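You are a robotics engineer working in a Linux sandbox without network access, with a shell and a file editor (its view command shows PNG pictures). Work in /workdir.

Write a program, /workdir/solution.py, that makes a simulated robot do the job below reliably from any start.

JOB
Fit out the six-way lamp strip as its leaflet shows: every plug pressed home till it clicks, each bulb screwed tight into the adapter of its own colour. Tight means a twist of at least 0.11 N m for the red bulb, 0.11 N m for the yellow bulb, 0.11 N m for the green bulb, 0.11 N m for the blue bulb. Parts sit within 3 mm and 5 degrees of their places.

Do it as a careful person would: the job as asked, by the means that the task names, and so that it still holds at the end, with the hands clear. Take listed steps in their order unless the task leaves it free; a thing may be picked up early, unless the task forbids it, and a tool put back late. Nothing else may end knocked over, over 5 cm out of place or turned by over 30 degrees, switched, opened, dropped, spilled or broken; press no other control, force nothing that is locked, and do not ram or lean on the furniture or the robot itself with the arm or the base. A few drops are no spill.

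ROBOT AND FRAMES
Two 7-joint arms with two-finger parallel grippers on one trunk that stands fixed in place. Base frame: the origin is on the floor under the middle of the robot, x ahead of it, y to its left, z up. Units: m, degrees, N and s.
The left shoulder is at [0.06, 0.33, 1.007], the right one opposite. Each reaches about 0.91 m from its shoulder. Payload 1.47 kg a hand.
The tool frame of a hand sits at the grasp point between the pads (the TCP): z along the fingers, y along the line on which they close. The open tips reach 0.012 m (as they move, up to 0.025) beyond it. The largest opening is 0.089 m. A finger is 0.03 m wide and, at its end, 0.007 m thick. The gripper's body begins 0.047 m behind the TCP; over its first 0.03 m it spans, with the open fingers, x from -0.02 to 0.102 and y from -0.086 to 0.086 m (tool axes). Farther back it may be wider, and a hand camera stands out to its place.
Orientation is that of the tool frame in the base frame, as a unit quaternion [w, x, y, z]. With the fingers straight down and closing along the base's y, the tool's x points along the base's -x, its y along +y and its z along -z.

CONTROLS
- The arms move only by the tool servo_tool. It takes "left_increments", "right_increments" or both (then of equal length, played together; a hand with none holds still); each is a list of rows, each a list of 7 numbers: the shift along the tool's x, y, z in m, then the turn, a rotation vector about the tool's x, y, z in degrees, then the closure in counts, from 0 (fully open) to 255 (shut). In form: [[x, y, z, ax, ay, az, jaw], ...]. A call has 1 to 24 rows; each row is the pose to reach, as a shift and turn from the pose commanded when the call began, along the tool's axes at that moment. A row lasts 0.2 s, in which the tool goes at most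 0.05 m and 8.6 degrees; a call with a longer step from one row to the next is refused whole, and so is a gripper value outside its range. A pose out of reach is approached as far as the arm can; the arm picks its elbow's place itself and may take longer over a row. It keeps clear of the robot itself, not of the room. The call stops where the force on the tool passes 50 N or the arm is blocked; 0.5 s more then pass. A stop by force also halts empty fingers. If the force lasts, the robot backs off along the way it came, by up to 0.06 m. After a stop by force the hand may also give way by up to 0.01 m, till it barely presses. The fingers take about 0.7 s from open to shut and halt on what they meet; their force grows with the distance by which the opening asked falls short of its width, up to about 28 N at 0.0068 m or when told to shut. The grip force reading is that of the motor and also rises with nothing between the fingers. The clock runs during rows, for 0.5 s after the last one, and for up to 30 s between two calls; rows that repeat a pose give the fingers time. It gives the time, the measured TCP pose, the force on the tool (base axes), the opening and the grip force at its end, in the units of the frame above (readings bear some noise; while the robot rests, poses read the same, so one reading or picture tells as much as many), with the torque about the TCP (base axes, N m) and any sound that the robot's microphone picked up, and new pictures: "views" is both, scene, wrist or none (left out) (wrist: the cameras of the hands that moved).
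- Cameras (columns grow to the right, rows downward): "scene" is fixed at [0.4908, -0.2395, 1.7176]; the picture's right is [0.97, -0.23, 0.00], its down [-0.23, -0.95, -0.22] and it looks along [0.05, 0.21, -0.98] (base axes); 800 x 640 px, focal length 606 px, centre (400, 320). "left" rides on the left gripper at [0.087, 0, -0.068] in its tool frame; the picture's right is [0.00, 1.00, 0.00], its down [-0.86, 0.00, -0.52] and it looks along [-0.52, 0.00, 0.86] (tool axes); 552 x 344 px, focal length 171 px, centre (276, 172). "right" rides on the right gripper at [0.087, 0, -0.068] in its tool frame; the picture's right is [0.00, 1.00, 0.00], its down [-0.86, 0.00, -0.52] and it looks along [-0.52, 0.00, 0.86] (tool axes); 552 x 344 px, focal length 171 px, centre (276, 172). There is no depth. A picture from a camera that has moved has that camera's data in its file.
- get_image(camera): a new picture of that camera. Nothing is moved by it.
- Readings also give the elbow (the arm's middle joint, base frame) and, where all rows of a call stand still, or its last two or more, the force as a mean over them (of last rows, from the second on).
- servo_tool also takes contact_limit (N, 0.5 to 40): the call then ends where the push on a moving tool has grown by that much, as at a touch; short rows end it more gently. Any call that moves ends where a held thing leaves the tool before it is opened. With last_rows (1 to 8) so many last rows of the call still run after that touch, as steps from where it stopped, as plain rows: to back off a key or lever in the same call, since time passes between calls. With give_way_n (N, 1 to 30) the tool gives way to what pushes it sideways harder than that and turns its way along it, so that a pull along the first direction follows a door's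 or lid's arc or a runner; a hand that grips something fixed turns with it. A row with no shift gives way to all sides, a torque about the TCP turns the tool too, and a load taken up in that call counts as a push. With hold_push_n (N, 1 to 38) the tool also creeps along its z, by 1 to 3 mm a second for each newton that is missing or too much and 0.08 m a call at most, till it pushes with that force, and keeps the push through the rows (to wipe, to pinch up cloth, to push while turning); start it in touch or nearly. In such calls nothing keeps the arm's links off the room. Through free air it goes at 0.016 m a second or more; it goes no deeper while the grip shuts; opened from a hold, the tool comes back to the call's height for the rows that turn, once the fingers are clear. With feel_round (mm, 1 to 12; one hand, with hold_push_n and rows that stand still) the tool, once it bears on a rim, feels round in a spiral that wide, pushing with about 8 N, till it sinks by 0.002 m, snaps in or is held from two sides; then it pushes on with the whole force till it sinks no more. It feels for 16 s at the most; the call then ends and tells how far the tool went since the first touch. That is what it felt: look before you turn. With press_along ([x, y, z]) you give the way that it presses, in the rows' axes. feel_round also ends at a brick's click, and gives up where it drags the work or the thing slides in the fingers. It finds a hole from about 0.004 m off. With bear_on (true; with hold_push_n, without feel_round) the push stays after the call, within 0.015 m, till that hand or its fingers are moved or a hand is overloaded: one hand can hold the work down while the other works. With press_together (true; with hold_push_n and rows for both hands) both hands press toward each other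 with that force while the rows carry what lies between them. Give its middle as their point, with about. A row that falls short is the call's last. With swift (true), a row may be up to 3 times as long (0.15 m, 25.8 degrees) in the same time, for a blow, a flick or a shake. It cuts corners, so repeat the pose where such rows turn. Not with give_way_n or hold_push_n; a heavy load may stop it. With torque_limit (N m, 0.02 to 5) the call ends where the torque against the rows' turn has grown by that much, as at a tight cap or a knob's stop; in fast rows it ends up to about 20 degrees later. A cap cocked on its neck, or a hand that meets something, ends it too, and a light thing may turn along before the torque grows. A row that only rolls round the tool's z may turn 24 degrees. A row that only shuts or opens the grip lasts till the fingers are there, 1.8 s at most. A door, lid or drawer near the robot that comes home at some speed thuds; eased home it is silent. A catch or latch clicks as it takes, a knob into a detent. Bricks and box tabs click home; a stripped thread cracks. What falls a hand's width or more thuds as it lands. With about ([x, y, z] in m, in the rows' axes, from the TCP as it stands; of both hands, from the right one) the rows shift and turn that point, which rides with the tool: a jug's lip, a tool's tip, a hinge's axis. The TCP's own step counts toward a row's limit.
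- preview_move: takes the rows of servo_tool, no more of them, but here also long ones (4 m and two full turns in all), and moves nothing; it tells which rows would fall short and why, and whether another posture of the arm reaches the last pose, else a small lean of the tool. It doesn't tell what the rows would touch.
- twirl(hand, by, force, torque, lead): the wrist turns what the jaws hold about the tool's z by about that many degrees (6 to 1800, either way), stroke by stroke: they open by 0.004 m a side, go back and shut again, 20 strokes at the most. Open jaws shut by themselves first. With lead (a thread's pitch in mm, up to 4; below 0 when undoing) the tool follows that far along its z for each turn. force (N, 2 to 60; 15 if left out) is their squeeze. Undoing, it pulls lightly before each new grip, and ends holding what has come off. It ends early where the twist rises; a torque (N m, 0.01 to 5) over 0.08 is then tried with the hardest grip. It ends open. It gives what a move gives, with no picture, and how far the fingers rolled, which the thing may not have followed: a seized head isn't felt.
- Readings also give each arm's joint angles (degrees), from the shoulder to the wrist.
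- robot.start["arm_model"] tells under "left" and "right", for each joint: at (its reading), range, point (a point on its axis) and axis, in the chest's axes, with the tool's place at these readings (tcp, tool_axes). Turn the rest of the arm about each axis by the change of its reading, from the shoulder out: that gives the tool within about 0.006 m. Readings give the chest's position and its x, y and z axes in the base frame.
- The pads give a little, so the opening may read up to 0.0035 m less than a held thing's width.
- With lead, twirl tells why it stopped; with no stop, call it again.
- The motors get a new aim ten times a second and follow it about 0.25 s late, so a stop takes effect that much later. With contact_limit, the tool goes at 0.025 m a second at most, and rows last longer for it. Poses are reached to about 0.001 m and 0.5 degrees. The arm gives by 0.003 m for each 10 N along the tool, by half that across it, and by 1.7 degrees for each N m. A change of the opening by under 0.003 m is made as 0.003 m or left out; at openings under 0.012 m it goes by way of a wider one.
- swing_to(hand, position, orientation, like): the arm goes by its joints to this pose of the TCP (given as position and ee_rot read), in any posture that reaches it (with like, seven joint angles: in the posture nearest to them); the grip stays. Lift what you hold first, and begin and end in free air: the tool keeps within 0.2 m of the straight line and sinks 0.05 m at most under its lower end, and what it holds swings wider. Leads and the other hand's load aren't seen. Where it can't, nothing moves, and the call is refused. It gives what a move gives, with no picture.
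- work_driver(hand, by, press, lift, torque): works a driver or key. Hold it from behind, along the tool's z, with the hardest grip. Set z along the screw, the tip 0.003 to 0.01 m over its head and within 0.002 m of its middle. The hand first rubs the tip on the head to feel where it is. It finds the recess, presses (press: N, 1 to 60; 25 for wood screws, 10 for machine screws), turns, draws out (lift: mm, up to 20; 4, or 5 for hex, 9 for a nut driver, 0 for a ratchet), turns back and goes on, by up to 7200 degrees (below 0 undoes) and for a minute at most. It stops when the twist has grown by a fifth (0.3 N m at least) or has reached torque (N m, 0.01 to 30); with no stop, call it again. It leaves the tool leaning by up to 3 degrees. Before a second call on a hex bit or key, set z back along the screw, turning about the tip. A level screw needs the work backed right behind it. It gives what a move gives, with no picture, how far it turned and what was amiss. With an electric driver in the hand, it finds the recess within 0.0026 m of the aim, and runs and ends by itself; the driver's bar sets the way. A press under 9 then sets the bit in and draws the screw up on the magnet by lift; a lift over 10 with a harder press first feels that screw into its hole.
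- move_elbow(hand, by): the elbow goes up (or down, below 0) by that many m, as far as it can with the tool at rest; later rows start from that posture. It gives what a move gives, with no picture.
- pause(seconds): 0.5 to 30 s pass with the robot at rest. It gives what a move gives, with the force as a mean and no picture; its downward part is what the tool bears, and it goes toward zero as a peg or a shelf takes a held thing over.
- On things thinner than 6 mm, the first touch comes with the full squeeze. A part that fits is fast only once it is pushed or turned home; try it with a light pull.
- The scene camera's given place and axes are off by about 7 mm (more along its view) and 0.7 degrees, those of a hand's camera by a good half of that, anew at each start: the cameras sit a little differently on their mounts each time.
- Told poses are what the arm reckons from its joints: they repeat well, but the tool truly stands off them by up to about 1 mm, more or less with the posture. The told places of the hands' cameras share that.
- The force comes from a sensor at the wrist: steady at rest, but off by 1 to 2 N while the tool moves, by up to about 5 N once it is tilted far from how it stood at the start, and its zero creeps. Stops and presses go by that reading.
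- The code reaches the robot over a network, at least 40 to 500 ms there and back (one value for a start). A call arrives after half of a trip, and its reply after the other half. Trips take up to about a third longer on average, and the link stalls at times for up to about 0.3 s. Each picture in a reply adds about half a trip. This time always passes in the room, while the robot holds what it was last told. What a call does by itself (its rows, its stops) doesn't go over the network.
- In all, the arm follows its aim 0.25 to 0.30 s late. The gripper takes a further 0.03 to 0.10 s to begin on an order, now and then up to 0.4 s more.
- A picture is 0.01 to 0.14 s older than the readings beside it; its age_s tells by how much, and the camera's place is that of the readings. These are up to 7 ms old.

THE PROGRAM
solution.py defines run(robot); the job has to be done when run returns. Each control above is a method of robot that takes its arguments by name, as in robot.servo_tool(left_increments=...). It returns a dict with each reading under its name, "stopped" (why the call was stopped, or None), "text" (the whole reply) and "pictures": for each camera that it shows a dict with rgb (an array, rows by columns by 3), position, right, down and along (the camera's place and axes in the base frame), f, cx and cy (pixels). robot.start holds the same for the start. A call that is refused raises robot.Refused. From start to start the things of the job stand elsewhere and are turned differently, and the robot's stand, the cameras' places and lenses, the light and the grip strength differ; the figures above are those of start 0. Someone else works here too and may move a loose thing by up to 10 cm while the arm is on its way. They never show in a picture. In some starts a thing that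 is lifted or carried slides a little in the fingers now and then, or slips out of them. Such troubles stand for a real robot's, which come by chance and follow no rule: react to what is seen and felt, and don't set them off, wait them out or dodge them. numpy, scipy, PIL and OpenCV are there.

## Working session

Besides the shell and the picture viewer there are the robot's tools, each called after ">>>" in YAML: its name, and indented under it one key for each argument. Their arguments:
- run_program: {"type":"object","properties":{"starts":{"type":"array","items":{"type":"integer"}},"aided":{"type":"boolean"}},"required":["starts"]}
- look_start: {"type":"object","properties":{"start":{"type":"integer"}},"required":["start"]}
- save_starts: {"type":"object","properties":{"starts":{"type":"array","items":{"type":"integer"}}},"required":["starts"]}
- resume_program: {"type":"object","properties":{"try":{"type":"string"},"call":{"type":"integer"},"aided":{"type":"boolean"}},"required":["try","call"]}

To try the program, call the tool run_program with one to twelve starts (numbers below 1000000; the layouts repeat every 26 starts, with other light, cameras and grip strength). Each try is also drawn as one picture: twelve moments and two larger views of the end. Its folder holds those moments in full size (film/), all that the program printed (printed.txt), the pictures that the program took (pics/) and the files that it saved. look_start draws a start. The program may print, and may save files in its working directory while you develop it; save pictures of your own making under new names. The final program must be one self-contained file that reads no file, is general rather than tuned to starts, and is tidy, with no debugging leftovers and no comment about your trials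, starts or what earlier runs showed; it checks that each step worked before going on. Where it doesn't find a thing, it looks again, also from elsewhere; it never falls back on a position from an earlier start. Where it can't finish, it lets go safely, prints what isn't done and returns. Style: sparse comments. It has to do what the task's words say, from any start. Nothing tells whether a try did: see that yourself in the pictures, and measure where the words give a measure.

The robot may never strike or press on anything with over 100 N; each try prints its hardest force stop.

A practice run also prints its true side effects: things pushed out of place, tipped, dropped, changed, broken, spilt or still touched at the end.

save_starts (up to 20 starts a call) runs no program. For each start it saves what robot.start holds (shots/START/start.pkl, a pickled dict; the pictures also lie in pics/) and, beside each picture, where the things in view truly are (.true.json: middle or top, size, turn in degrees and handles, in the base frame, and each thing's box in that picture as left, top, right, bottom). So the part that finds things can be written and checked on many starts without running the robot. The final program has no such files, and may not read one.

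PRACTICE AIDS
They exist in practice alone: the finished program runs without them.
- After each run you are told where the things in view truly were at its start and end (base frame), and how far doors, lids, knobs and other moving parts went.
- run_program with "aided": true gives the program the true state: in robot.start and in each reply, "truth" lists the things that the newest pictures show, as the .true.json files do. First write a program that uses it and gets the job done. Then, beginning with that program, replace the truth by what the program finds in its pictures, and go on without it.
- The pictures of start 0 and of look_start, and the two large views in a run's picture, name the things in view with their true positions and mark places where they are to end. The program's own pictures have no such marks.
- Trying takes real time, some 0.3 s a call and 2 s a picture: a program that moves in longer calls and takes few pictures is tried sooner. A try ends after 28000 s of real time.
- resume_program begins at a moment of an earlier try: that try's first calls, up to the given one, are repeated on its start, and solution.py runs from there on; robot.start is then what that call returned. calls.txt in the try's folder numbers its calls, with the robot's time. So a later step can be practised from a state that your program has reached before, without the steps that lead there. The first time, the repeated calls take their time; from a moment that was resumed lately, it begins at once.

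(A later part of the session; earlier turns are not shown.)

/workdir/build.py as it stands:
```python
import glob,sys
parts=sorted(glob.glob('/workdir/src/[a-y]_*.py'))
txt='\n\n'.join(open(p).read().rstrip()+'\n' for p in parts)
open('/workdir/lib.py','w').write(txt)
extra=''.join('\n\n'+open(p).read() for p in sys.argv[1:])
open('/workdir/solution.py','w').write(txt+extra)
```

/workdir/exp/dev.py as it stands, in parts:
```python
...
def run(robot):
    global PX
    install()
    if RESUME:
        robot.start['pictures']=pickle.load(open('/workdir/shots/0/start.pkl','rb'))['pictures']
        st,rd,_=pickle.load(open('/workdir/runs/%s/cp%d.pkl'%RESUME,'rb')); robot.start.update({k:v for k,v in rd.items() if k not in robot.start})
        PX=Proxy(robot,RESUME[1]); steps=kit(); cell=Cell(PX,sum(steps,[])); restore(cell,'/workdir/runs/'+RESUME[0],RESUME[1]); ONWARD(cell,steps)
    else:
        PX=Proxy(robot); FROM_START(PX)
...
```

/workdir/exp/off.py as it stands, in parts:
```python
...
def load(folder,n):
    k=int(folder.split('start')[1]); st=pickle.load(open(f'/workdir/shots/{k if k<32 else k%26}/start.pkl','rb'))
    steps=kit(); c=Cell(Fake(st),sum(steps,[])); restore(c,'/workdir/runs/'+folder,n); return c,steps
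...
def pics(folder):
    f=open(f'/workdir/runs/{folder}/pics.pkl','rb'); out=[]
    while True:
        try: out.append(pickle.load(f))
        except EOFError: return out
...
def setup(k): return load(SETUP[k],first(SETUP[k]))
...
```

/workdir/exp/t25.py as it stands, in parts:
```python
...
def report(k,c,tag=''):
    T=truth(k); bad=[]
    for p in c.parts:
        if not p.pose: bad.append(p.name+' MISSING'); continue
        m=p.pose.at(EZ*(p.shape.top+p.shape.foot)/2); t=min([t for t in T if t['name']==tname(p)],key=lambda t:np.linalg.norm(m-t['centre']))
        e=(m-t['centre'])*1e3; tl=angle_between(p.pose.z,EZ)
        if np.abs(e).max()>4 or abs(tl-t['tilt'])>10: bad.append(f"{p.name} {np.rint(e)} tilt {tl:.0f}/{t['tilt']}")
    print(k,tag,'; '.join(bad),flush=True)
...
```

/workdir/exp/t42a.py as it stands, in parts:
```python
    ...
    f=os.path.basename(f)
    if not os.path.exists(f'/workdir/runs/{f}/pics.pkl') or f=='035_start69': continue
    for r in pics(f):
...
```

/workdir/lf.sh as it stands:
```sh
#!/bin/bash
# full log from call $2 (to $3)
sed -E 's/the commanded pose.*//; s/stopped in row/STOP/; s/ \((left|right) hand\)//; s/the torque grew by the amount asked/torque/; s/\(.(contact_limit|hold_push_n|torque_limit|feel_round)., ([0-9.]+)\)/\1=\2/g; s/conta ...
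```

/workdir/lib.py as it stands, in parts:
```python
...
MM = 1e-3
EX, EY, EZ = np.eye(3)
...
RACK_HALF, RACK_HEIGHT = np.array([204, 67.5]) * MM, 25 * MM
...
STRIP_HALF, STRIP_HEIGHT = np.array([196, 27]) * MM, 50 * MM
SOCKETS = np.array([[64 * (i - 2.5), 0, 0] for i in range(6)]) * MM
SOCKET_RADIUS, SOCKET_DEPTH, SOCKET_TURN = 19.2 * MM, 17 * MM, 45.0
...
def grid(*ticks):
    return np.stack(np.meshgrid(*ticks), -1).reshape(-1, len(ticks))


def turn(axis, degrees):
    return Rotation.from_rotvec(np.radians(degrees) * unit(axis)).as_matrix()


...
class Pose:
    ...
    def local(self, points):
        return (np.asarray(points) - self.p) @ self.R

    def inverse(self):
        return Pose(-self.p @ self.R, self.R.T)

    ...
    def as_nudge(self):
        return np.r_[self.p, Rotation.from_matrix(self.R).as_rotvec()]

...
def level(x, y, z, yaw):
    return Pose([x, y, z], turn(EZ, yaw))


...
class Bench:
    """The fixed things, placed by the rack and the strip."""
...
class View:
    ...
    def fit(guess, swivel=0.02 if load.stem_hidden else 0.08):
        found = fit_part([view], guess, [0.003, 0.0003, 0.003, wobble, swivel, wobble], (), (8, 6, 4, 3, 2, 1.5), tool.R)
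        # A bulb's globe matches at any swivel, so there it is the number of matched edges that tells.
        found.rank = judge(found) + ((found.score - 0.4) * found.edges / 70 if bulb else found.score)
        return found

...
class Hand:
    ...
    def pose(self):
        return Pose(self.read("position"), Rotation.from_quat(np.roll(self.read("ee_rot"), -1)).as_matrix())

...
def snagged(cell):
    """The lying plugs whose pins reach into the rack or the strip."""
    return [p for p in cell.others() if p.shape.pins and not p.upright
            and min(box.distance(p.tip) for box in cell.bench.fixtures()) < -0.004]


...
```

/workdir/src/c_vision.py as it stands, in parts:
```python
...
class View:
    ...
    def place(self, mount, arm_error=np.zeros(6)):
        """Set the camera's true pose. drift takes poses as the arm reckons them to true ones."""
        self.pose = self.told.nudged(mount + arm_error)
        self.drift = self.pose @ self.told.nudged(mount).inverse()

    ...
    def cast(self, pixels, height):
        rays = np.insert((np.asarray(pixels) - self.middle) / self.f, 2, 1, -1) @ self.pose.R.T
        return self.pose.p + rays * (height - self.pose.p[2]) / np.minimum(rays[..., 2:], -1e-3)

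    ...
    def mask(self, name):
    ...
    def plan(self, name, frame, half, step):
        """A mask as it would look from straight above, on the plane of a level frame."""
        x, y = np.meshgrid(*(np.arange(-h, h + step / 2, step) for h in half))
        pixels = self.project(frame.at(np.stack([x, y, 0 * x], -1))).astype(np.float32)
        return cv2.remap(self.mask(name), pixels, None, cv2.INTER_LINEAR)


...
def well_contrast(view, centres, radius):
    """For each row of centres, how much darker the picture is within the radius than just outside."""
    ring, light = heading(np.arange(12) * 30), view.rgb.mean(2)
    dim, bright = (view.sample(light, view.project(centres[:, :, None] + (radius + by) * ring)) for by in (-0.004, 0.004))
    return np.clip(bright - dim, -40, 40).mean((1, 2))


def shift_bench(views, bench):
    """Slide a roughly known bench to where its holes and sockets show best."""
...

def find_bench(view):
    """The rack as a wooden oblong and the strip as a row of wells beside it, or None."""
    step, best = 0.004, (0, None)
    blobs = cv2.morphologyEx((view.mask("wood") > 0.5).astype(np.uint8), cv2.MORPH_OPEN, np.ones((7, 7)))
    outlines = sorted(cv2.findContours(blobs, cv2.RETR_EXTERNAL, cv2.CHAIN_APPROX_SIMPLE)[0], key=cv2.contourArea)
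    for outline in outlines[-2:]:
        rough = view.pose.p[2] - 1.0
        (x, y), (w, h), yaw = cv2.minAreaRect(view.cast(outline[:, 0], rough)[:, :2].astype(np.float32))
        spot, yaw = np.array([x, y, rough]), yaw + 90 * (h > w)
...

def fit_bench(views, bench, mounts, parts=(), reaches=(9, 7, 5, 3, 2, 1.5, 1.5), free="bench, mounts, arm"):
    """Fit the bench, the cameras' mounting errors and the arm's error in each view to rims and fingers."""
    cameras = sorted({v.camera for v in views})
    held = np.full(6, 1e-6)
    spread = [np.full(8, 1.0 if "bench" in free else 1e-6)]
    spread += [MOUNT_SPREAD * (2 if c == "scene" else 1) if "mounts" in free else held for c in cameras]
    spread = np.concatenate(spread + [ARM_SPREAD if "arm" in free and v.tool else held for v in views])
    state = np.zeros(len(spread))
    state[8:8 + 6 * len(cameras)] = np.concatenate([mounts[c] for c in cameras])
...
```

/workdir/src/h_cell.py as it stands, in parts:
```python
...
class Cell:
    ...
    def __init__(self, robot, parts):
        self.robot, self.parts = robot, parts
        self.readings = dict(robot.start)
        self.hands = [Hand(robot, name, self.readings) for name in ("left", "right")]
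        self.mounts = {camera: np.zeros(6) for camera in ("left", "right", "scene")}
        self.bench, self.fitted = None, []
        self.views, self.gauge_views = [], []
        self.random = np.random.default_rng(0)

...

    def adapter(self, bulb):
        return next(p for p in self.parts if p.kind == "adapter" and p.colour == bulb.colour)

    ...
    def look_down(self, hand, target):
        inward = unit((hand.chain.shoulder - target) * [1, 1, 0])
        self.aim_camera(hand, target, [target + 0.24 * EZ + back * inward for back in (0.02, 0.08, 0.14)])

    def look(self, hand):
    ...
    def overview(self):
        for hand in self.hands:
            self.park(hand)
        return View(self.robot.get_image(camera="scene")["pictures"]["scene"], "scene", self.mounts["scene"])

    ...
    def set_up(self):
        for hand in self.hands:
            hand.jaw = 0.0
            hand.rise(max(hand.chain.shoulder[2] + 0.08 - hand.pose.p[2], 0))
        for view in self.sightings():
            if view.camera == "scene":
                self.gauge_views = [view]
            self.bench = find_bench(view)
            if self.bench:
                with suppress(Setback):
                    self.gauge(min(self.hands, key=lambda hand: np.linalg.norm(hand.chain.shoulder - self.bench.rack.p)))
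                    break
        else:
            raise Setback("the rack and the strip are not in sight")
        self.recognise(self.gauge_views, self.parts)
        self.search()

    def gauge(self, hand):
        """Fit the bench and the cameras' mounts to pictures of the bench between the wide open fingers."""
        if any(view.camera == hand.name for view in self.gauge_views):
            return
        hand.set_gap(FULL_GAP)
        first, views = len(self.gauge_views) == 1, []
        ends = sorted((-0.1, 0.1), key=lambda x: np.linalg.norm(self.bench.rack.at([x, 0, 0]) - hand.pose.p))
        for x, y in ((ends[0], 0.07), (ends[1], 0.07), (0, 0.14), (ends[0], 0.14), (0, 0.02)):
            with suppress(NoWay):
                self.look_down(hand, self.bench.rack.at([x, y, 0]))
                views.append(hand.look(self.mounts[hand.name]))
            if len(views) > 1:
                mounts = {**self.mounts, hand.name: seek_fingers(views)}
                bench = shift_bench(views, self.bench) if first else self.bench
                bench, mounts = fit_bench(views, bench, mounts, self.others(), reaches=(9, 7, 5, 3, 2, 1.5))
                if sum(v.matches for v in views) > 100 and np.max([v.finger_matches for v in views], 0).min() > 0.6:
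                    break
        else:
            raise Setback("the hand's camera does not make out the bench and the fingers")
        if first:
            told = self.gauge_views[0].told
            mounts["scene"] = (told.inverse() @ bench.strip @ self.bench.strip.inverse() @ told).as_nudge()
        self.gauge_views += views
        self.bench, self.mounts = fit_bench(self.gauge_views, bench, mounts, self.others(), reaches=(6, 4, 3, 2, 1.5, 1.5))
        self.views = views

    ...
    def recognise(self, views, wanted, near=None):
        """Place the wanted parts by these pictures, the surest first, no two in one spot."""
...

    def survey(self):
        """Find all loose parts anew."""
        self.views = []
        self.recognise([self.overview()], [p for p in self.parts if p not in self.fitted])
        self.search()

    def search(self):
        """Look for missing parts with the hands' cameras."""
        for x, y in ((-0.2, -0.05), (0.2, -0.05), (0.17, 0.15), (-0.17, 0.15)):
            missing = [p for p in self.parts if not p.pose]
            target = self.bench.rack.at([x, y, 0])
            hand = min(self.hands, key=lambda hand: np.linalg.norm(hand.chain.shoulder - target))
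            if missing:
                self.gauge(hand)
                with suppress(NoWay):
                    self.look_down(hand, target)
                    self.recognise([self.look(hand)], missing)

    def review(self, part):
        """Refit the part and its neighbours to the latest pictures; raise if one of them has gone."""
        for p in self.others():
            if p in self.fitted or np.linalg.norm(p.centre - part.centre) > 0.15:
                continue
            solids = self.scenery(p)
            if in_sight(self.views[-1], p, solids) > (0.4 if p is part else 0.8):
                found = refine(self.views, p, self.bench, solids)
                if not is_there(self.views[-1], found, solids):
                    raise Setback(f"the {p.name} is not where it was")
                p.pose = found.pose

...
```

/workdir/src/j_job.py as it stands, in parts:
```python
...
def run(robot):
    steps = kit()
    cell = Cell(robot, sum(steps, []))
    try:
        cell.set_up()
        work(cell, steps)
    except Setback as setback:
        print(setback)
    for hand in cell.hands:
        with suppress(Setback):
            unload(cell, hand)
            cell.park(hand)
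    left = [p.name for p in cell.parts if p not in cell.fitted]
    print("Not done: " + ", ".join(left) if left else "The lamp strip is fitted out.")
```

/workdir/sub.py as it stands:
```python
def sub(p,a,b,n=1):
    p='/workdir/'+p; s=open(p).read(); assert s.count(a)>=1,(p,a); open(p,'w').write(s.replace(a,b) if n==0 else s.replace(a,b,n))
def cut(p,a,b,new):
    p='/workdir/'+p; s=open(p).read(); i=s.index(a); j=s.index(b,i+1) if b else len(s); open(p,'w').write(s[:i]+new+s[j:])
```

```bash
cd /workdir && python3 - <<'EOF'
from sub import *
cut('src/c_vision.py','def find_bench(','def fit_bench(','''def find_racks(view):
    """For each large wooden patch, the rack pose that covers it best, if that is at a height to work at."""
    step = 0.004
    stencil = np.pad(np.ones(np.rint(2 * RACK_HALF[::-1] / step).astype(int), np.float32), 4, constant_values=-1)
    patches = cv2.morphologyEx((view.mask("wood") > 0.5).astype(np.uint8), cv2.MORPH_OPEN, np.ones((7, 7)))
    outlines = sorted(cv2.findContours(patches, cv2.RETR_EXTERNAL, cv2.CHAIN_APPROX_SIMPLE)[0], key=cv2.contourArea)
    for outline in outlines[-6:]:
        rough, fits = view.pose.p[2] - 1.0, []
        (x, y), (w, h), yaw = cv2.minAreaRect(view.cast(outline[:, 0], rough)[:, :2].astype(np.float32))
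        for scale, by in product(2 * RACK_HALF[0] / max(w, h) * np.arange(0.9, 1.25, 0.02), range(-8, 9)):
            frame = level(*(view.pose.p + scale * ([x, y, rough] - view.pose.p)), yaw + 90 * (h > w) + by)
            if 0.4 < frame.p[2] < 1.1:
                wood = view.plan("wood", frame, RACK_HALF + 0.1, step) - 0.5
                _, score, _, at = cv2.minMaxLoc(cv2.matchTemplate(wood, stencil, cv2.TM_CCORR))
                shift = (np.array(at) + (np.array(stencil.shape[::-1]) - 1) / 2) * step - RACK_HALF - 0.1
                fits.append((score, frame @ Pose(np.r_[shift, 0])))
        if fits:
            yield max(fits, key=lambda fit: fit[0])


def find_bench(view):
    """The rack as a wooden oblong and the strip as a row of wells beside it, or None."""
    shifts = grid(np.arange(-0.08, 0.08, 0.003), np.arange(0.12, 0.26, 0.003), [STRIP_HEIGHT - RACK_HEIGHT])
    for _, rack in sorted(find_racks(view), key=lambda fit: -fit[0]):
        fits = []
        for flip, by in product((0, 180), np.arange(-6, 6.1, 1.5)):
            frame = rack @ level(0, 0, 0, flip)
            score = well_contrast(view, frame.at(shifts[:, None] + SOCKETS @ turn(EZ, by).T), SOCKET_RADIUS)
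            fits.append((score.max(), Bench(frame, frame @ level(*shifts[score.argmax()], by))))
        contrast, bench = max(fits, key=lambda fit: fit[0])
        if contrast > 22:
            return fit_bench([view], bench, {view.camera: np.zeros(6)}, reaches=(5, 4, 3, 2, 2), free="bench")[0]
    return None


''')
sub('src/h_cell.py','''        if first:
            told = self.gauge_views[0].told
            mounts["scene"] = (told.inverse() @ bench.strip @ self.bench.strip.inverse() @ told).as_nudge()
''','''        if first:
            scene = self.gauge_views[0]
            shown = find_bench(scene) or shift_bench([scene], bench)
            mounts["scene"] = (scene.told.inverse() @ bench.strip @ shown.strip.inverse() @ scene.told).as_nudge()
''')
sub('src/h_cell.py','''        self.recognise(self.gauge_views, self.parts)
        self.search()
''','''        scene = self.gauge_views[0]
        self.scene_is_clear = scene.matches > 150 and scene.pose.local(self.bench.rack.p)[2] / scene.f < 2.3 * MM
        self.recognise(self.gauge_views, self.parts)
        self.search()
''')
cut('src/h_cell.py','    def survey(self):','    def review(','''    def survey(self):
        """Find all loose parts anew."""
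        self.views = []
        if self.scene_is_clear:
            self.recognise([self.overview()], self.loose())
        self.search()

    def tour(self):
        """Pictures of the bench's four quarters from the hands' cameras."""
        for x, y in ((-0.2, -0.05), (-0.17, 0.15), (0.2, -0.05), (0.17, 0.15)):
            target = self.bench.rack.at([x, y, 0])
            hand = min(self.hands, key=lambda hand: np.linalg.norm(hand.chain.shoulder - target))
            self.gauge(hand)
            with suppress(NoWay):
                self.look_down(hand, target)
                yield self.look(hand)

    def search(self):
        """Look with the hands' cameras for what the scene camera does not show well."""
        if not self.scene_is_clear:
            self.recognise(list(self.tour()), self.loose())
        views = self.tour()
        while (missing := [p for p in self.parts if not p.pose]) and (view := next(views, None)):
            self.recognise([view], missing)

''')
sub('src/h_cell.py','''    def adapter(self, bulb):''','''    def loose(self):
        return [p for p in self.parts if p not in self.fitted]

    def adapter(self, bulb):''')
sub('src/h_cell.py','''        self.bench, self.fitted = None, []
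''','''        self.bench, self.fitted, self.scene_is_clear = None, [], True
''')
sub('src/j_job.py','left = [p.name for p in cell.parts if p not in cell.fitted]','left = [p.name for p in cell.loose()]')
EOF
python3 build.py exp/dev.py; export PYTHONPATH=$PYTHONPATH:exp OMP_NUM_THREADS=1
cat > exp/t49.py <<'EOF'
from off import *
from t25 import report
for f in sorted(os.path.basename(f) for p in sys.argv[1:] for f in glob.glob('/workdir/runs/'+p)):
    k=int(f.split('start')[1]); r=pickle.load(open(f'/workdir/runs/{f}/pics.pkl','rb'))
    if r['cam']!='scene': continue
    c,_=setup(k%26); b=c.bench; v=View(r['pic'],'scene'); t=time.time(); s=find_bench(v); t=time.time()-t; out=f'{t:.1f}s {s and (s.rack.p-b.rack.p)*1e3}'
    for mode in (0,1):
        v.place(np.zeros(6)); shown=shift_bench([v],b) if mode or not s else s
        m={'scene':(v.told.inverse()@b.strip@shown.strip.inverse()@v.told).as_nudge()}
        _,m=fit_bench([v],b,m,reaches=(6,4,3,2,1.5,1.5),free='mounts'); out+=f' m{v.matches}'
    if 'rec' in os.environ:
        for p in c.parts: p.pose=None
        c.recognise([v],c.parts); report(k%26,c,f+out)
    else: print(f,out,flush=True)
EOF
rec=1 python3 exp/t49.py 036_start81 036_start80 042_start19;  python3 exp/t49.py '03[4-6]*' | tr '\n' ';' | sed -E 's/  +/ /g'
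```

```text
2 036_start800.9s [-9.  -3.7 -3.2] m283 m283 green adapter [-1.  3. -4.] tilt 90/76
3 036_start811.0s [ 3.5  6.5 26.4] m238 m238 
19 042_start190.9s [ 1.1 11.5 -1.2] m275 m275 yellow adapter [-2.  4. -7.] tilt 91/97
034_start52 0.9s [-4.5 7.2 7.7] m313 m313;034_start54 0.9s [-8.1 14.6 1.1] m294 m294;034_start56 1.0s [ 6.8 4.8 15. ] m317 m317;034_start58 1.2s [12.3 17.2 -0.1] m321 m321;034_start60 0.9s [-3.1 -3.7 6.2] m306 m306;034_start62 1.0s [14. 8.3 -2.3] m322 m322;034_start64 1.2s [-7.3 -9.1 22.9] m313 m313;034_start72 0.9s [ -7.5 -11.6 12. ] m316 m316;035_start56 1.0s [ 6.8 4.8 15. ] m317 m317;035_start60 0.9s [-3.1 -3.7 6.2] m306 m306;035_start63 0.9s [-8.9 -9.4 10.9] m314 m314;035_start65 0.9s [-2.1 -1.2 4.2] m330 m330;035_start67 0.9s [-3.9 -6.4 -3.6] m304 m304;035_start68 1.1s [25. -0.7 7.8] m312 m312;035_start69 0.8s [-6.4 0.7 11.1] m314 m314;035_start71 0.8s [-5.1 -3.9 0.7] m293 m293;035_start73 0.9s [ -2.2 3.2 -30.9] m294 m294;035_start75 1.0s [ 6. -9.3 1.9] m315 m315;035_start76 1.1s [ 6. -1.2 4.1] m304 m304;035_start77 1.2s [ 8.7 0.8 -0.5] m317 m317;036_start69 0.8s [-6.4 0.7 11.1] m314 m314;036_start71 0.8s [-5.1 -3.9 0.7] m293 m293;036_start73 0.9s [ -2.2 3.2 -30.9] m294 m294;036_start77 1.2s [ 8.7 0.8 -0.5] m318 m318;036_start78 0.8s [ 2.5 -7.7 -2.6] m312 m312;036_start79 1.1s [11.7 12.1 -7.2] m303 m303;036_start80 0.9s [-9. -3.7 -3.2] m283 m283;036_start81 1.1s [ 3.5 6.5 26.4] m238 m238;
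```

```bash
cd /workdir && python3 - <<'EOF'
from sub import *
sub('src/h_cell.py','''            scene = self.gauge_views[0]
            shown = find_bench(scene) or shift_bench([scene], bench)
            mounts["scene"] = (scene.told.inverse() @ bench.strip @ shown.strip.inverse() @ scene.told).as_nudge()
''','''            told, shown = self.gauge_views[0].told, shift_bench(self.gauge_views, bench)
            mounts["scene"] = (told.inverse() @ bench.strip @ shown.strip.inverse() @ told).as_nudge()
''')
EOF
n=$(grep "does not get tight" runs/036_start69/log.txt | head -1 | cut -d' ' -f1); ./lg.sh runs/036_start69 | tail -12; W=150 ./lf.sh 036_start69 $((n-22)) $((n+1)) | sed -E 's/\[[^]]*\] g/g/'; ./lg.sh runs/036_start73 | grep -B3 -A3 "no clear"
```

```text
451 1010 plan stand_up 0 green bulb left c3.85 sl-74 ro20 op57 0.7s
456 1019 NOTE pick green bulb left c3.56 sl-74 d3 op57 ->14
469 1044 plan screw 45 green bulb left c1.16 sl0 ro0 op52 0.3s
522 1163  NOTE bore 0.159 at -30
523 1165 NOTE screwed green bulb 710 sw 45 sl 0 [ 0.2 -0.4  0.1]
523 1165 plan stand_up 0 blue bulb left c0.72 sl24 ro0 op57 1.0s
528 1171 NOTE pick blue bulb left c0.69 sl24 d11 op57 ->14
545 1202 plan screw 45 blue bulb left c1.54 sl36 ro0 op52 0.8s
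666 1416 SETBACK the blue bulb does not get tight
671 1424 plan screw 30 blue bulb right c2.44 sl24 ro-0 op52 0.6s
690 1458  NOTE bore 0.168 at -20
691 1460 NOTE screwed blue bulb 711 sw 30 sl 24 [1.1 0.4 3.1]
644 1373.0 l servo 1 g 44.5 F [-0.1,0.0,0.4] T [-0.01,0.03,0.01] 
645 1378.5 l servo 14 push=3 ('tl',np.float64(0.07092514412250296)) g 44.5 F [0.3,0.1,3.0] T [0.05,0.05,0.01] 
645 1378 run_down True 0.012
646 1380.1 l servo 4 push=1 g 44.5 F [0.9,-0.5,0.5] T [0.02,-0.03,0.02] 
647 1381.3 l servo 1 g 52.7 F [0.0,-0.1,0.4] T [0.05,0.02,0.0] 
647 1381 bore 0.009 at 45
648 1384.8 l servo 13 g 52.7 F [-0.2,0.7,0.4] T [-0.09,0.02,-0.05] 
649 1386.5 l servo 1 g 44.5 F [0.0,0.3,0.0] T [-0.05,0.0,-0.03] 
650 1389.5 l servo 14 push=3 ('tl',np.float64(0.0748723245320589)) g 44.5 F [-0.1,0.6,1.4] T [0.07,-0.02,0.0] STOP 8: torque; 
650 1390 run_down False -0.001
651 1390.6 l servo 1 g 52.7 F [0.1,-0.1,0.4] T [0.02,0.04,0.01] 
651 1391 bore -0.008 at -7
652 1392.7 l servo 6 g 52.7 F [0.1,0.2,0.4] T [-0.03,0.05,-0.01] 
653 1394.4 l servo 1 g 43.9 F [0.0,0.6,0.4] T [-0.07,0.05,-0.03] 
654 1396.0 l servo 4 g 43.9 F [0.1,0.1,0.3] T [-0.03,0.03,0.02] 
655 1397.5 l servo 4 g 43.9 F [0.0,0.4,0.3] T [-0.03,0.05,-0.01] 
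656 1399.1 l servo 4 g 43.9 F [0.1,0.1,0.2] T [0.01,0.01,0.03] 
657 1400.7 l servo 4 g 43.9 F [0.1,0.0,0.1] T [0.03,0.03,0.03] 
658 1402.2 l servo 4 g 43.9 F [-0.2,0.0,0.3] T [0.01,0.04,0.03] 
659 1403.8 l servo 4 g 43.9 F [0.0,0.3,0.6] T [0.04,0.03,0.02] 
660 1405.3 l servo 4 g 43.9 F [-0.2,0.0,0.4] T [0.03,0.02,0.03] 
660 1405 tighten False 0.033
661 1406.5 l servo 1 g 52.4 F [-0.1,0.0,0.3] T [0.01,0.01,0.01] 
661 1406 bore 0.026 at -7
662 1408.6 l servo 6 g 52.4 F [-0.1,0.0,0.2] T [-0.02,0.02,0.0] 
663 1410.2 l servo 1 g 43.6 F [-0.1,0.4,0.4] T [-0.06,0.04,-0.03] 
664 1412.2 l servo 14 push=3 ('tl',np.float64(0.0754867732633494)) g 43.6 F [0.4,0.3,1.1] T [0.01,0.0,-0.01] STOP 6: torque; 
664 1412 run_down False -0.010
665 1413.4 l servo 1 g 52.4 F [-0.3,0.1,0.4] T [0.0,0.01,0.0] 
665 1413 bore -0.011 at -14
666 1415.5 l servo 3 g 52.4 F [-0.1,0.2,0.6] T [-0.01,0.05,-0.01] 
666 1416 SETBACK the blue bulb does not get tight
666 1416 == checkpoint
667 1417.9 l swing 0 g 52.4 F [-0.3,0.3,0.1] T [-0.04,-0.03,0.0] [ 14 9 -3 109 -1 53 29]
     74 162.4 r servo 8 ('hold_push_n', 26) g 46.5 F [-4.0, -4.3, 23.1]  heard: snap
77 168 plan stand_up 0 night light right c2.87 sl-50 ro-0 op55 1.8s
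81 174 NOTE pick night light right c2.38 sl50 d3 op55 ->19
82 177 SETBACK no clear way for the arm
85 183 plan stand_up 0 night light right c3.91 sl-50 ro0 op55 4.1s
85 183 NOTE pick night light right c3.91 sl-50 d3 op55 ->19
98 220 plan plug_in 30 night light right c1.81 sl12 ro0 op59 3.5s
```

```bash
cd /workdir && python3 build.py exp/dev.py && cp -r src tmp/src_043
```

```text
(no output)
```

>>> run_program:
  starts: [81,19,45,82,83,84,85,87]
  aided: true

```text
start 81: the program ran to its end; ended at 1288 s after 566 calls; force stops 0; side effects: none; picture: runs/045_start81/film.png
truly, at the start (base frame, m): dome night light middle [0.761, -0.198, 0.753], turned 78.0 degrees; dome night light middle [0.443, 0.081, 0.753], turned -135.0 degrees; red bulb adapter middle [0.337, -0.008, 0.75], turned 55.0 degrees; yellow bulb adapter middle [0.569, -0.11, 0.777], turned -45.0 degrees; green bulb adapter middle [0.646, -0.087, 0.75], turned -42.0 degrees; blue bulb adapter middle [0.411, -0.152, 0.75], turned -62.0 degrees; red bulb middle [0.696, -0.353, 0.749], turned 172.0 degrees; yellow bulb middle [0.572, -0.01, 0.749], turned -114.0 degrees; green bulb middle [0.452, -0.105, 0.772], turned -45.0 degrees; blue bulb middle [0.588, -0.331, 0.749], turned -96.0 degrees; stand post middle [0.785, -0.361, 0.8], turned -45.0 degrees; stopper rod middle [0.826, -0.32, 0.806], turned -45.0 degrees; spacer sleeve middle [0.799, -0.467, 0.745], turned -45.0 degrees; bean hopper middle [0.877, -0.269, 0.778], turned -45.0 degrees; lamp strip leaflet middle [0.824, 0.071, 0.863], turned -49.0 degrees
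truly, at the end (base frame, m): dome night light middle [0.736, -0.079, 0.781], turned -180.0 degrees; dome night light middle [0.6, 0.057, 0.781], turned -180.0 degrees; red bulb adapter middle [0.555, 0.103, 0.785], turned 180.0 degrees; yellow bulb adapter middle [0.646, 0.012, 0.785], turned 0.0 degrees; green bulb adapter middle [0.691, -0.033, 0.785], turned 0.0 degrees; blue bulb adapter middle [0.782, -0.124, 0.785], turned 180.0 degrees; red bulb middle [0.555, 0.103, 0.841], turned 139.0 degrees; yellow bulb middle [0.646, 0.012, 0.841], turned -83.0 degrees; green bulb middle [0.691, -0.034, 0.841], turned 11.0 degrees; blue bulb middle [0.781, -0.123, 0.841], turned -18.0 degrees
The lamp strip is fitted out.

start 19: the program ran to its end; ended at 1746 s after 888 calls; force stops 0; side effects: none; picture: runs/045_start19/film.png
truly, at the start (base frame, m): dome night light middle [0.417, 0.211, 0.753], turned -160.0 degrees; dome night light middle [0.331, 0.199, 0.754], turned 127.0 degrees; red bulb adapter middle [0.298, 0.025, 0.75], turned -71.0 degrees; yellow bulb adapter middle [0.584, 0.067, 0.756], turned -163.0 degrees; green bulb adapter middle [0.625, 0.002, 0.75], turned 133.0 degrees; blue bulb adapter middle [0.6, -0.212, 0.75], turned 41.0 degrees; red bulb middle [0.685, -0.134, 0.749], turned -122.0 degrees; yellow bulb middle [0.43, -0.114, 0.749], turned -103.0 degrees; green bulb middle [0.381, 0.036, 0.772], turned -45.0 degrees; blue bulb middle [0.438, 0.092, 0.772], turned -19.0 degrees; stand post middle [0.714, -0.219, 0.8], turned -45.0 degrees; stopper rod middle [0.755, -0.178, 0.806], turned -45.0 degrees; lamp strip leaflet middle [0.711, 0.273, 0.863], turned -44.0 degrees; bean hopper middle [0.806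, -0.127, 0.778], turned -45.0 degrees
truly, at the end (base frame, m): dome night light middle [0.53, 0.199, 0.781], turned -180.0 degrees; dome night light middle [0.666, 0.063, 0.781], turned 0.0 degrees; red bulb adapter middle [0.485, 0.244, 0.785], turned 180.0 degrees; yellow bulb adapter middle [0.576, 0.153, 0.785], turned -180.0 degrees; green bulb adapter middle [0.621, 0.108, 0.785], turned 180.0 degrees; blue bulb adapter middle [0.711, 0.018, 0.785], turned 180.0 degrees; red bulb middle [0.485, 0.244, 0.841], turned 156.0 degrees; yellow bulb middle [0.576, 0.153, 0.841], turned -93.0 degrees; green bulb middle [0.62, 0.108, 0.841], turned -30.0 degrees; blue bulb middle [0.711, 0.018, 0.841], turned -143.0 degrees
something holds the yellow adapter down
something holds the yellow adapter down
something holds the yellow adapter down
something holds the yellow adapter down
something holds the yellow adapter down
something holds the yellow adapter down
something holds the yellow adapter down
the blue bulb does not go in
The lamp strip is fitted out.

start 45: the program ran to its end; ended at 1240 s after 633 calls; force stops 0; side effects: none; picture: runs/045_start45/film.png
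truly, at the start (base frame, m): dome night light middle [0.417, 0.211, 0.753], turned -160.0 degrees; dome night light middle [0.331, 0.199, 0.754], turned 127.0 degrees; red bulb adapter middle [0.298, 0.025, 0.75], turned -71.0 degrees; yellow bulb adapter middle [0.584, 0.067, 0.756], turned -163.0 degrees; green bulb adapter middle [0.625, 0.002, 0.75], turned 133.0 degrees; blue bulb adapter middle [0.6, -0.212, 0.75], turned 41.0 degrees; red bulb middle [0.685, -0.134, 0.749], turned -122.0 degrees; yellow bulb middle [0.43, -0.114, 0.749], turned -103.0 degrees; green bulb middle [0.381, 0.036, 0.772], turned -45.0 degrees; blue bulb middle [0.438, 0.092, 0.772], turned -19.0 degrees; lamp strip leaflet middle [0.711, 0.273, 0.863], turned -44.0 degrees; stand post middle [0.714, -0.219, 0.8], turned -45.0 degrees; stopper rod middle [0.755, -0.178, 0.806], turned -45.0 degrees; bean hopper middle [0.806, -0.127, 0.778], turned -45.0 degrees
truly, at the end (base frame, m): dome night light middle [0.53, 0.199, 0.781], turned 180.0 degrees; dome night light middle [0.665, 0.063, 0.781], turned -180.0 degrees; red bulb adapter middle [0.485, 0.244, 0.785], turned -180.0 degrees; yellow bulb adapter middle [0.584, 0.07, 0.781], turned -110.0 degrees; green bulb adapter middle [0.621, 0.111, 0.785], turned -1.0 degrees; blue bulb adapter middle [0.711, 0.018, 0.785], turned 180.0 degrees; red bulb middle [0.67, -0.127, 0.749], turned 168.0 degrees; yellow bulb middle [0.501, -0.086, 0.772], turned -119.0 degrees; green bulb middle [0.381, 0.036, 0.772], turned -45.0 degrees; blue bulb middle [0.438, 0.092, 0.772], turned -19.0 degrees
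something holds the yellow adapter down
something holds the yellow adapter down
something holds the yellow adapter down
something holds the yellow adapter down
something holds the yellow adapter down
something holds the yellow adapter down
something holds the yellow adapter down
something holds the yellow adapter down
something holds the yellow adapter down
something holds the yellow adapter down
something holds the yellow adapter down
something holds the yellow adapter down
something holds the yellow adapter down
something holds the yellow adapter down
something holds the yellow adapter down
Not done: yellow adapter, red bulb, yellow bulb, green bulb, blue bulb

start 82: the program ran to its end; ended at 1460 s after 631 calls; force stops 0; side effects: none; picture: runs/045_start82/film.png
truly, at the start (base frame, m): dome night light middle [0.522, -0.168, 0.754], turned -106.0 degrees; dome night light middle [0.36, 0.225, 0.753], turned -151.0 degrees; red bulb adapter middle [0.356, 0.132, 0.777], turned -45.0 degrees; yellow bulb adapter middle [0.319, 0.065, 0.75], turned -103.0 degrees; green bulb adapter middle [0.715, -0.04, 0.75], turned -139.0 degrees; blue bulb adapter middle [0.657, -0.17, 0.75], turned 48.0 degrees; red bulb middle [0.519, 0.187, 0.752], turned 39.0 degrees; yellow bulb middle [0.558, 0.115, 0.749], turned 147.0 degrees; green bulb middle [0.405, -0.019, 0.749], turned 176.0 degrees; blue bulb middle [0.655, 0.013, 0.749], turned -130.0 degrees; lamp strip leaflet middle [0.812, 0.237, 0.863], turned -43.0 degrees
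truly, at the end (base frame, m): dome night light middle [0.565, 0.234, 0.781], turned 180.0 degrees; dome night light middle [0.701, 0.098, 0.781], turned 180.0 degrees; red bulb adapter middle [0.52, 0.279, 0.785], turned 0.0 degrees; yellow bulb adapter middle [0.61, 0.189, 0.785], turned 0.0 degrees; green bulb adapter middle [0.655, 0.144, 0.785], turned 180.0 degrees; blue bulb adapter middle [0.746, 0.053, 0.785], turned 180.0 degrees; red bulb middle [0.52, 0.28, 0.841], turned -81.0 degrees; yellow bulb middle [0.61, 0.189, 0.841], turned -113.0 degrees; green bulb middle [0.655, 0.143, 0.841], turned -98.0 degrees; blue bulb middle [0.745, 0.053, 0.841], turned 159.0 degrees
The lamp strip is fitted out.

start 83: the program ran to its end; ended at 1158 s after 571 calls; force stops 0; side effects: none; picture: runs/045_start83/film.png
truly, at the start (base frame, m): dome night light middle [0.732, -0.177, 0.753], turned 66.0 degrees; dome night light middle [0.466, -0.215, 0.753], turned 71.0 degrees; red bulb adapter middle [0.379, -0.147, 0.75], turned -59.0 degrees; yellow bulb adapter middle [0.631, -0.088, 0.75], turned -100.0 degrees; green bulb adapter middle [0.592, -0.031, 0.75], turned 132.0 degrees; blue bulb adapter middle [0.737, -0.327, 0.75], turned 11.0 degrees; red bulb middle [0.537, 0.03, 0.749], turned -44.0 degrees; yellow bulb middle [0.568, -0.301, 0.749], turned 147.0 degrees; green bulb middle [0.46, 0.089, 0.749], turned -71.0 degrees; blue bulb middle [0.658, -0.385, 0.749], turned -134.0 degrees; stand post middle [0.785, -0.361, 0.8], turned -45.0 degrees; lamp strip leaflet middle [0.82, 0.051, 0.863], turned -44.0 degrees; stopper rod middle [0.826, -0.32, 0.806], turned -45.0 degrees
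truly, at the end (base frame, m): dome night light middle [0.736, -0.079, 0.781], turned -180.0 degrees; dome night light middle [0.601, 0.057, 0.781], turned 180.0 degrees; red bulb adapter middle [0.556, 0.102, 0.785], turned 180.0 degrees; yellow bulb adapter middle [0.647, 0.012, 0.785], turned 180.0 degrees; green bulb adapter middle [0.691, -0.033, 0.785], turned 180.0 degrees; blue bulb adapter middle [0.782, -0.124, 0.785], turned 180.0 degrees; red bulb middle [0.556, 0.102, 0.841], turned -142.0 degrees; yellow bulb middle [0.647, 0.012, 0.841], turned -174.0 degrees; green bulb middle [0.691, -0.034, 0.841], turned -95.0 degrees; blue bulb middle [0.782, -0.124, 0.841], turned -86.0 degrees
the red bulb is not where it was
The lamp strip is fitted out.

start 84: the program ran to its end; ended at 1403 s after 657 calls; force stops 0; side effects: none; picture: runs/045_start84/film.png
truly, at the start (base frame, m): dome night light middle [0.462, -0.197, 0.754], turned -144.0 degrees; dome night light middle [0.374, 0.164, 0.754], turned -139.0 degrees; red bulb adapter middle [0.346, -0.094, 0.75], turned 166.0 degrees; yellow bulb adapter middle [0.714, -0.17, 0.75], turned -62.0 degrees; green bulb adapter middle [0.663, -0.235, 0.75], turned 83.0 degrees; blue bulb adapter middle [0.564, -0.217, 0.777], turned -45.0 degrees; red bulb middle [0.531, -0.285, 0.749], turned -124.0 degrees; yellow bulb middle [0.464, 0.08, 0.749], turned -122.0 degrees; green bulb middle [0.259, 0.037, 0.749], turned 103.0 degrees; blue bulb middle [0.61, -0.052, 0.749], turned -51.0 degrees; lamp strip leaflet middle [0.718, 0.153, 0.863], turned -44.0 degrees; stand post middle [0.714, -0.29, 0.8], turned -45.0 degrees; spacer sleeve middle [0.728, -0.396, 0.745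], turned -45.0 degrees; stopper rod middle [0.755, -0.249, 0.806], turned -45.0 degrees; clamp knob middle [0.788, -0.463, 0.741], turned -45.0 degrees
truly, at the end (base frame, m): dome night light middle [0.665, -0.008, 0.781], turned 180.0 degrees; dome night light middle [0.53, 0.128, 0.781], turned 180.0 degrees; red bulb adapter middle [0.485, 0.173, 0.785], turned 180.0 degrees; yellow bulb adapter middle [0.575, 0.083, 0.785], turned 0.0 degrees; green bulb adapter middle [0.621, 0.037, 0.785], turned 0.0 degrees; blue bulb adapter middle [0.711, -0.053, 0.785], turned 0.0 degrees; red bulb middle [0.485, 0.173, 0.841], turned -77.0 degrees; yellow bulb middle [0.574, 0.082, 0.841], turned 148.0 degrees; green bulb middle [0.62, 0.037, 0.841], turned -68.0 degrees; blue bulb middle [0.711, -0.053, 0.841], turned 163.0 degrees
the blue bulb is not where it was
The lamp strip is fitted out.

start 85: the program ran to its end; ended at 1340 s after 656 calls; force stops 0; side effects: none; picture: runs/045_start85/film.png
truly, at the start (base frame, m): dome night light middle [0.468, 0.171, 0.754], turned 45.0 degrees; dome night light middle [0.53, 0.095, 0.754], turned -173.0 degrees; red bulb adapter middle [0.349, -0.011, 0.75], turned 94.0 degrees; yellow bulb adapter middle [0.537, -0.117, 0.777], turned -125.0 degrees; green bulb adapter middle [0.607, -0.003, 0.75], turned -134.0 degrees; blue bulb adapter middle [0.695, -0.21, 0.75], turned -119.0 degrees; red bulb middle [0.614, -0.255, 0.749], turned 136.0 degrees; yellow bulb middle [0.437, -0.109, 0.749], turned -67.0 degrees; green bulb middle [0.284, 0.099, 0.747], turned 139.0 degrees; blue bulb middle [0.753, -0.126, 0.749], turned -85.0 degrees; lamp strip leaflet middle [0.731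, 0.204, 0.863], turned -45.0 degrees
truly, at the end (base frame, m): dome night light middle [0.701, 0.028, 0.781], turned -180.0 degrees; dome night light middle [0.565, 0.163, 0.781], turned -180.0 degrees; red bulb adapter middle [0.519, 0.209, 0.785], turned -180.0 degrees; yellow bulb adapter middle [0.61, 0.118, 0.785], turned 180.0 degrees; green bulb adapter middle [0.656, 0.073, 0.785], turned 0.0 degrees; blue bulb adapter middle [0.746, -0.017, 0.785], turned 180.0 degrees; red bulb middle [0.519, 0.209, 0.841], turned -42.0 degrees; yellow bulb middle [0.609, 0.118, 0.841], turned -160.0 degrees; green bulb middle [0.655, 0.072, 0.841], turned -115.0 degrees; blue bulb middle [0.745, -0.017, 0.841], turned -172.0 degrees
out of the arm's reach
the red bulb is not where it was
The lamp strip is fitted out.

start 87: the program ran to its end; ended at 1271 s after 578 calls; force stops 0; side effects: none; picture: runs/045_start87/film.png
truly, at the start (base frame, m): dome night light middle [0.356, -0.242, 0.754], turned 149.0 degrees; dome night light middle [0.538, -0.037, 0.755], turned -79.0 degrees; red bulb adapter middle [0.316, 0.221, 0.75], turned 112.0 degrees; yellow bulb adapter middle [0.542, 0.154, 0.752], turned -91.0 degrees; green bulb adapter middle [0.526, -0.13, 0.75], turned 168.0 degrees; blue bulb adapter middle [0.34, -0.153, 0.75], turned -99.0 degrees; red bulb middle [0.342, 0.029, 0.749], turned -87.0 degrees; yellow bulb middle [0.463, 0.253, 0.749], turned 8.0 degrees; green bulb middle [0.354, 0.149, 0.768], turned 173.0 degrees; blue bulb middle [0.481, -0.223, 0.749], turned 140.0 degrees; stopper rod middle [0.508, -0.31, 0.806], turned -90.0 degrees; stand post middle [0.45, -0.31, 0.8], turned -90.0 degrees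; bean hopper middle [0.58, -0.31, 0.778], turned -90.0 degrees; spacer sleeve middle [0.385, -0.395, 0.745], turned -90.0 degrees; lamp strip leaflet middle [0.773, -0.009, 0.863], turned -94.0 degrees; swing arm middle [0.46, -0.488, 0.741], turned -96.0 degrees
truly, at the end (base frame, m): dome night light middle [0.615, -0.076, 0.781], turned 135.0 degrees; dome night light middle [0.615, 0.116, 0.781], turned -45.0 degrees; red bulb adapter middle [0.615, 0.18, 0.785], turned 135.0 degrees; yellow bulb adapter middle [0.616, 0.051, 0.785], turned -45.0 degrees; green bulb adapter middle [0.616, -0.012, 0.785], turned 135.0 degrees; blue bulb adapter middle [0.616, -0.14, 0.785], turned 135.0 degrees; red bulb middle [0.615, 0.18, 0.841], turned 31.0 degrees; yellow bulb middle [0.616, 0.051, 0.841], turned -160.0 degrees; green bulb middle [0.616, -0.013, 0.841], turned -178.0 degrees; blue bulb middle [0.616, -0.14, 0.841], turned -132.0 degrees
a move was refused: row 1 steps farther than a row can; nothing moved
the red bulb is not where it was
no clear way for the arm
The lamp strip is fitted out.
```

```bash
cd /workdir; for k in 45 19; do n=$(grep "holds the yellow" runs/045_start$k/log.txt | head -1 | cut -d' ' -f1); W=160 ./lf.sh 045_start$k $((n-9)) $((n)) | sed -E 's/ T \[/ T[/'; grep -E "NOTE pick yellow ad" runs/045_start$k/log.txt | cut -d' ' -f1,7- | tr '\n' ';'; echo; done; n=$(grep "was refused" runs/045_start87/log.txt | head -1 | cut -d' ' -f1);  W=160 ./lf.sh 045_start87 $((n-8)) $((n+2))
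```

```text
35 74 look 179 drift [-1.3 0.4 -0.4]
35 74 review yellow adapter [584.3 67.8 753.7] tilt 92 ERR [ 0.3 0.8 -2.3] tilt 97 yaw -163.0 pins 138/74
36 77.8 l servo 12 cl=6 [568.1 55.2 771.1] g 49.7 F [0.0,-0.1,-0.2] T[0.01,0.02,0.02] 
37 79.4 l servo 1 [568. 55.3 771.1] g 40.4 F [0.0,0.0,-0.2] T[0.01,0.02,0.01] 
38 81.2 l servo 24 cl=7 [568.8 56. 779.1] g 40.4 F [0.0,-0.1,-0.9] T[0.03,0.05,0.02] STOP 6: force; 
39 82.6 l servo 19 cl=7 [565.3 52.8 782.1] g 41.2 F [-0.8,3.2,6.4] T[0.78,-0.97,0.27] STOP 4: force; 
40 85.5 l servo 18 cl=7 [568.4 56. 800.3] g 40.0 F [1.0,3.3,-0.8] T[0.53,0.34,0.23] STOP 11: force; 
41 86.2 l servo 9 cl=7 [570.9 58.2 799.3] g 40.4 F [0.5,-0.3,-0.7] T[0.01,0.08,0.01] STOP 1: force; 
42 87.0 l servo 8 cl=3 [570.5 57.7 799.3] g 40.4 F [-0.2,-0.3,-1.4] T[0.2,-0.09,0.08] STOP 1: force; 
42 87 lower -> 32.1
43 88.5 l servo 1 [571. 57.7 799.5] g 48.4 F [0.2,0.0,-0.5] T[0.0,0.03,0.0] 
44 89.7 l servo 3 [570.8 58.2 847.6] g 48.4 F [0.1,0.0,-0.5] T[-0.01,0.02,0.01] 
44 90 SETBACK something holds the yellow adapter down
44 90 == checkpoint
32 left cost 1.92 sl-90 d7 op49 ->14;57 right cost 4.49 sl-90 d3 op53 ->14;78 right cost 5.09 sl-90 d3 op53 ->14;209 right cost 4.65 sl90 d6 op46 ->14;277 right cost 5.28 sl90 d3 op49 ->14;360 right cost 5.11 sl-90 d7 op46 ->14;384 right cost 5.22 sl90 d3 op49 ->14;422 right cost 3.00 sl90 d7 op53 ->14;484 left cost 3.16 sl-90 d6 op53 ->14;506 left cost 1.75 sl90 d10 op53 ->14;528 right cost 5.20 sl-90 d3 op53 ->14;549 right cost 5.26 sl-90 d11 op53 ->14;573 left cost 2.77 sl114 d6 op53 ->14;595 right cost 3.81 sl-66 d6 op53 ->14;616 right cost 2.94 sl114 d7 op53 ->14;
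37 78 look 183 drift [-0.6 -0.4 -0.1]
37 78 review yellow adapter [584.4 67.4 753.5] tilt 92 ERR [ 0.4 0.4 -2.5] tilt 97 yaw -163.0 pins -54/69
38 81.7 l servo 12 cl=6 [567.8 56.1 770.4] g 49.3 F [0.1,-0.2,0.0] T[0.03,0.02,0.0] 
39 83.2 l servo 1 [567.5 56.2 770.2] g 40.5 F [0.1,-0.2,0.0] T[0.03,0.0,0.0] 
40 85.0 l servo 24 cl=7 [568.8 56.8 778.3] g 40.5 F [-0.3,0.0,-0.6] T[0.0,-0.03,-0.01] STOP 6: force; 
41 86.2 l servo 19 cl=7 [567.7 56.2 781. ] g 40.5 F [-0.3,-0.2,-0.6] T[0.01,-0.02,0.0] STOP 3: force; 
42 87.5 l servo 18 cl=7 [566. 55.6 782.2] g 40.5 F [-9.8,-4.5,1.4] T[0.06,0.11,0.2] STOP 3: force; 
43 88.2 l servo 17 cl=7 [570.8 58.9 786.5] g 40.8 F [0.4,2.8,3.5] T[-0.11,-0.1,-0.04] STOP 1: force; 
44 89.2 l servo 5 cl=3 [571. 58.9 786.9] g 40.5 F [0.4,0.0,0.2] T[-0.12,0.05,-0.06] STOP 2: force; 
44 89 lower -> 20.6
45 90.3 l servo 1 [570.9 58.8 787. ] g 48.3 F [0.2,0.1,-0.2] T[-0.02,0.04,0.0] 
46 92.3 l servo 3 [570.4 58.4 834.7] g 48.3 F [0.1,-0.3,-0.7] T[0.03,0.0,0.0] 
46 92 SETBACK something holds the yellow adapter down
46 92 == checkpoint
34 left cost 1.99 sl-90 d6 op49 ->14;58 right cost 1.82 sl-90 d11 op53 ->14;80 right cost 1.83 sl90 d11 op53 ->14;217 right cost 4.84 sl-90 d7 op46 ->14;404 left cost 1.85 sl-90 d11 op53 ->14;426 left cost 1.59 sl102 d11 op53 ->14;450 left cost 2.82 sl58 d6 op53 ->19;475 left cost 2.13 sl90 d7 op53 ->14;496 right cost 3.69 sl58 d2 op49 ->19;510 left cost 2.52 sl24 d-1 op53 ->31;
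28 76.0 l swing 0 [513.7 -36.2 822.3] g 82.3 F [-0.1,0.0,-0.1] T [-0.01,-0.01,-0.01] [ 58 27 -18 112 -1 32 123]
29 77.3 l swing 0 [520.1 -81. 820.9] g 82.3 F [0.1,-0.2,-0.2] T [0.01,-0.01,0.0] [ 65 32 -23 106 0 31 143]
30 77 look 128 drift [-0.1 -0.9 0.1]
31 79.4 l swing 0 [ 478.8 -112.7 809.2] g 82.3 F [0.2,-1.1,-0.7] T [0.18,-0.06,0.11] [ 84 56 -36 77 -12 68 122]
32 79 look 200 drift [-0.1 -0.9 0.1]
32 79 found night light [539.2 -37.1 754.6] tilt 78 ERR [ 1.2 -0.1 -0.4] tilt 81 yaw -79.0 pins 91/1
32 79 0.4s
32 79 review night light [539.2 -37.1 754.6] tilt 78 ERR [ 1.2 -0.1 -0.4] tilt 81 yaw -79.0 pins 91/1
32 79 inspect night light [539.2 -37.1 754.6] tilt 78 ERR [ 1.2 -0.1 -0.4] tilt 81 yaw -79.0 pins 103/46
32 79 NOTE pick night light left cost 1.05 sl66 d10 op59 ->19
33 82.4 l servo 1 [ 478.3 -113.1 809.2] g 58.5 F [-0.2,-1.2,-0.3] T [0.16,-0.07,0.09] 
34 84.5 l swing 0 [521.5 -70.3 838.8] g 58.5 F [-0.3,0.3,0.0] T [-0.05,-0.05,-0.01] [ 58 44 -19 77 2 70 70]
35 86.4 l swing 0 [564.6 -26.9 816.9] g 58.5 F [-0.4,0.6,-0.4] T [-0.08,-0.05,0.01] [33 43 -3 80 18 65 19]
36 86 look 154 drift [-0.6 0. 0.3]
36 86 review night light [538.1 -36.7 757.8] tilt 89 ERR [0.1 0.3 2.8] tilt 81 yaw -79.0 pins 91/46
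36 86 REFUSED servo_tool None [] [] row 1 steps farther 
36 86 SETBACK a move was refused: row 1 steps farther than a row can; nothing moved
36 86 == checkpoint
37 89.5 l swing 0 [309.4 452.4 985.8] g 58.5 F [-0.1,0.5,-0.5] T [-0.1,0.04,0.02] [-29 -10 -3 124 7 98 46]
38 91.4 l swing 0 [ 70.4 660.1 1096.7] g 58.5 F [0.4,0.2,-0.1] T [-0.03,0.06,0.01] [-79 -28 -7 122 -3 86 63]
```

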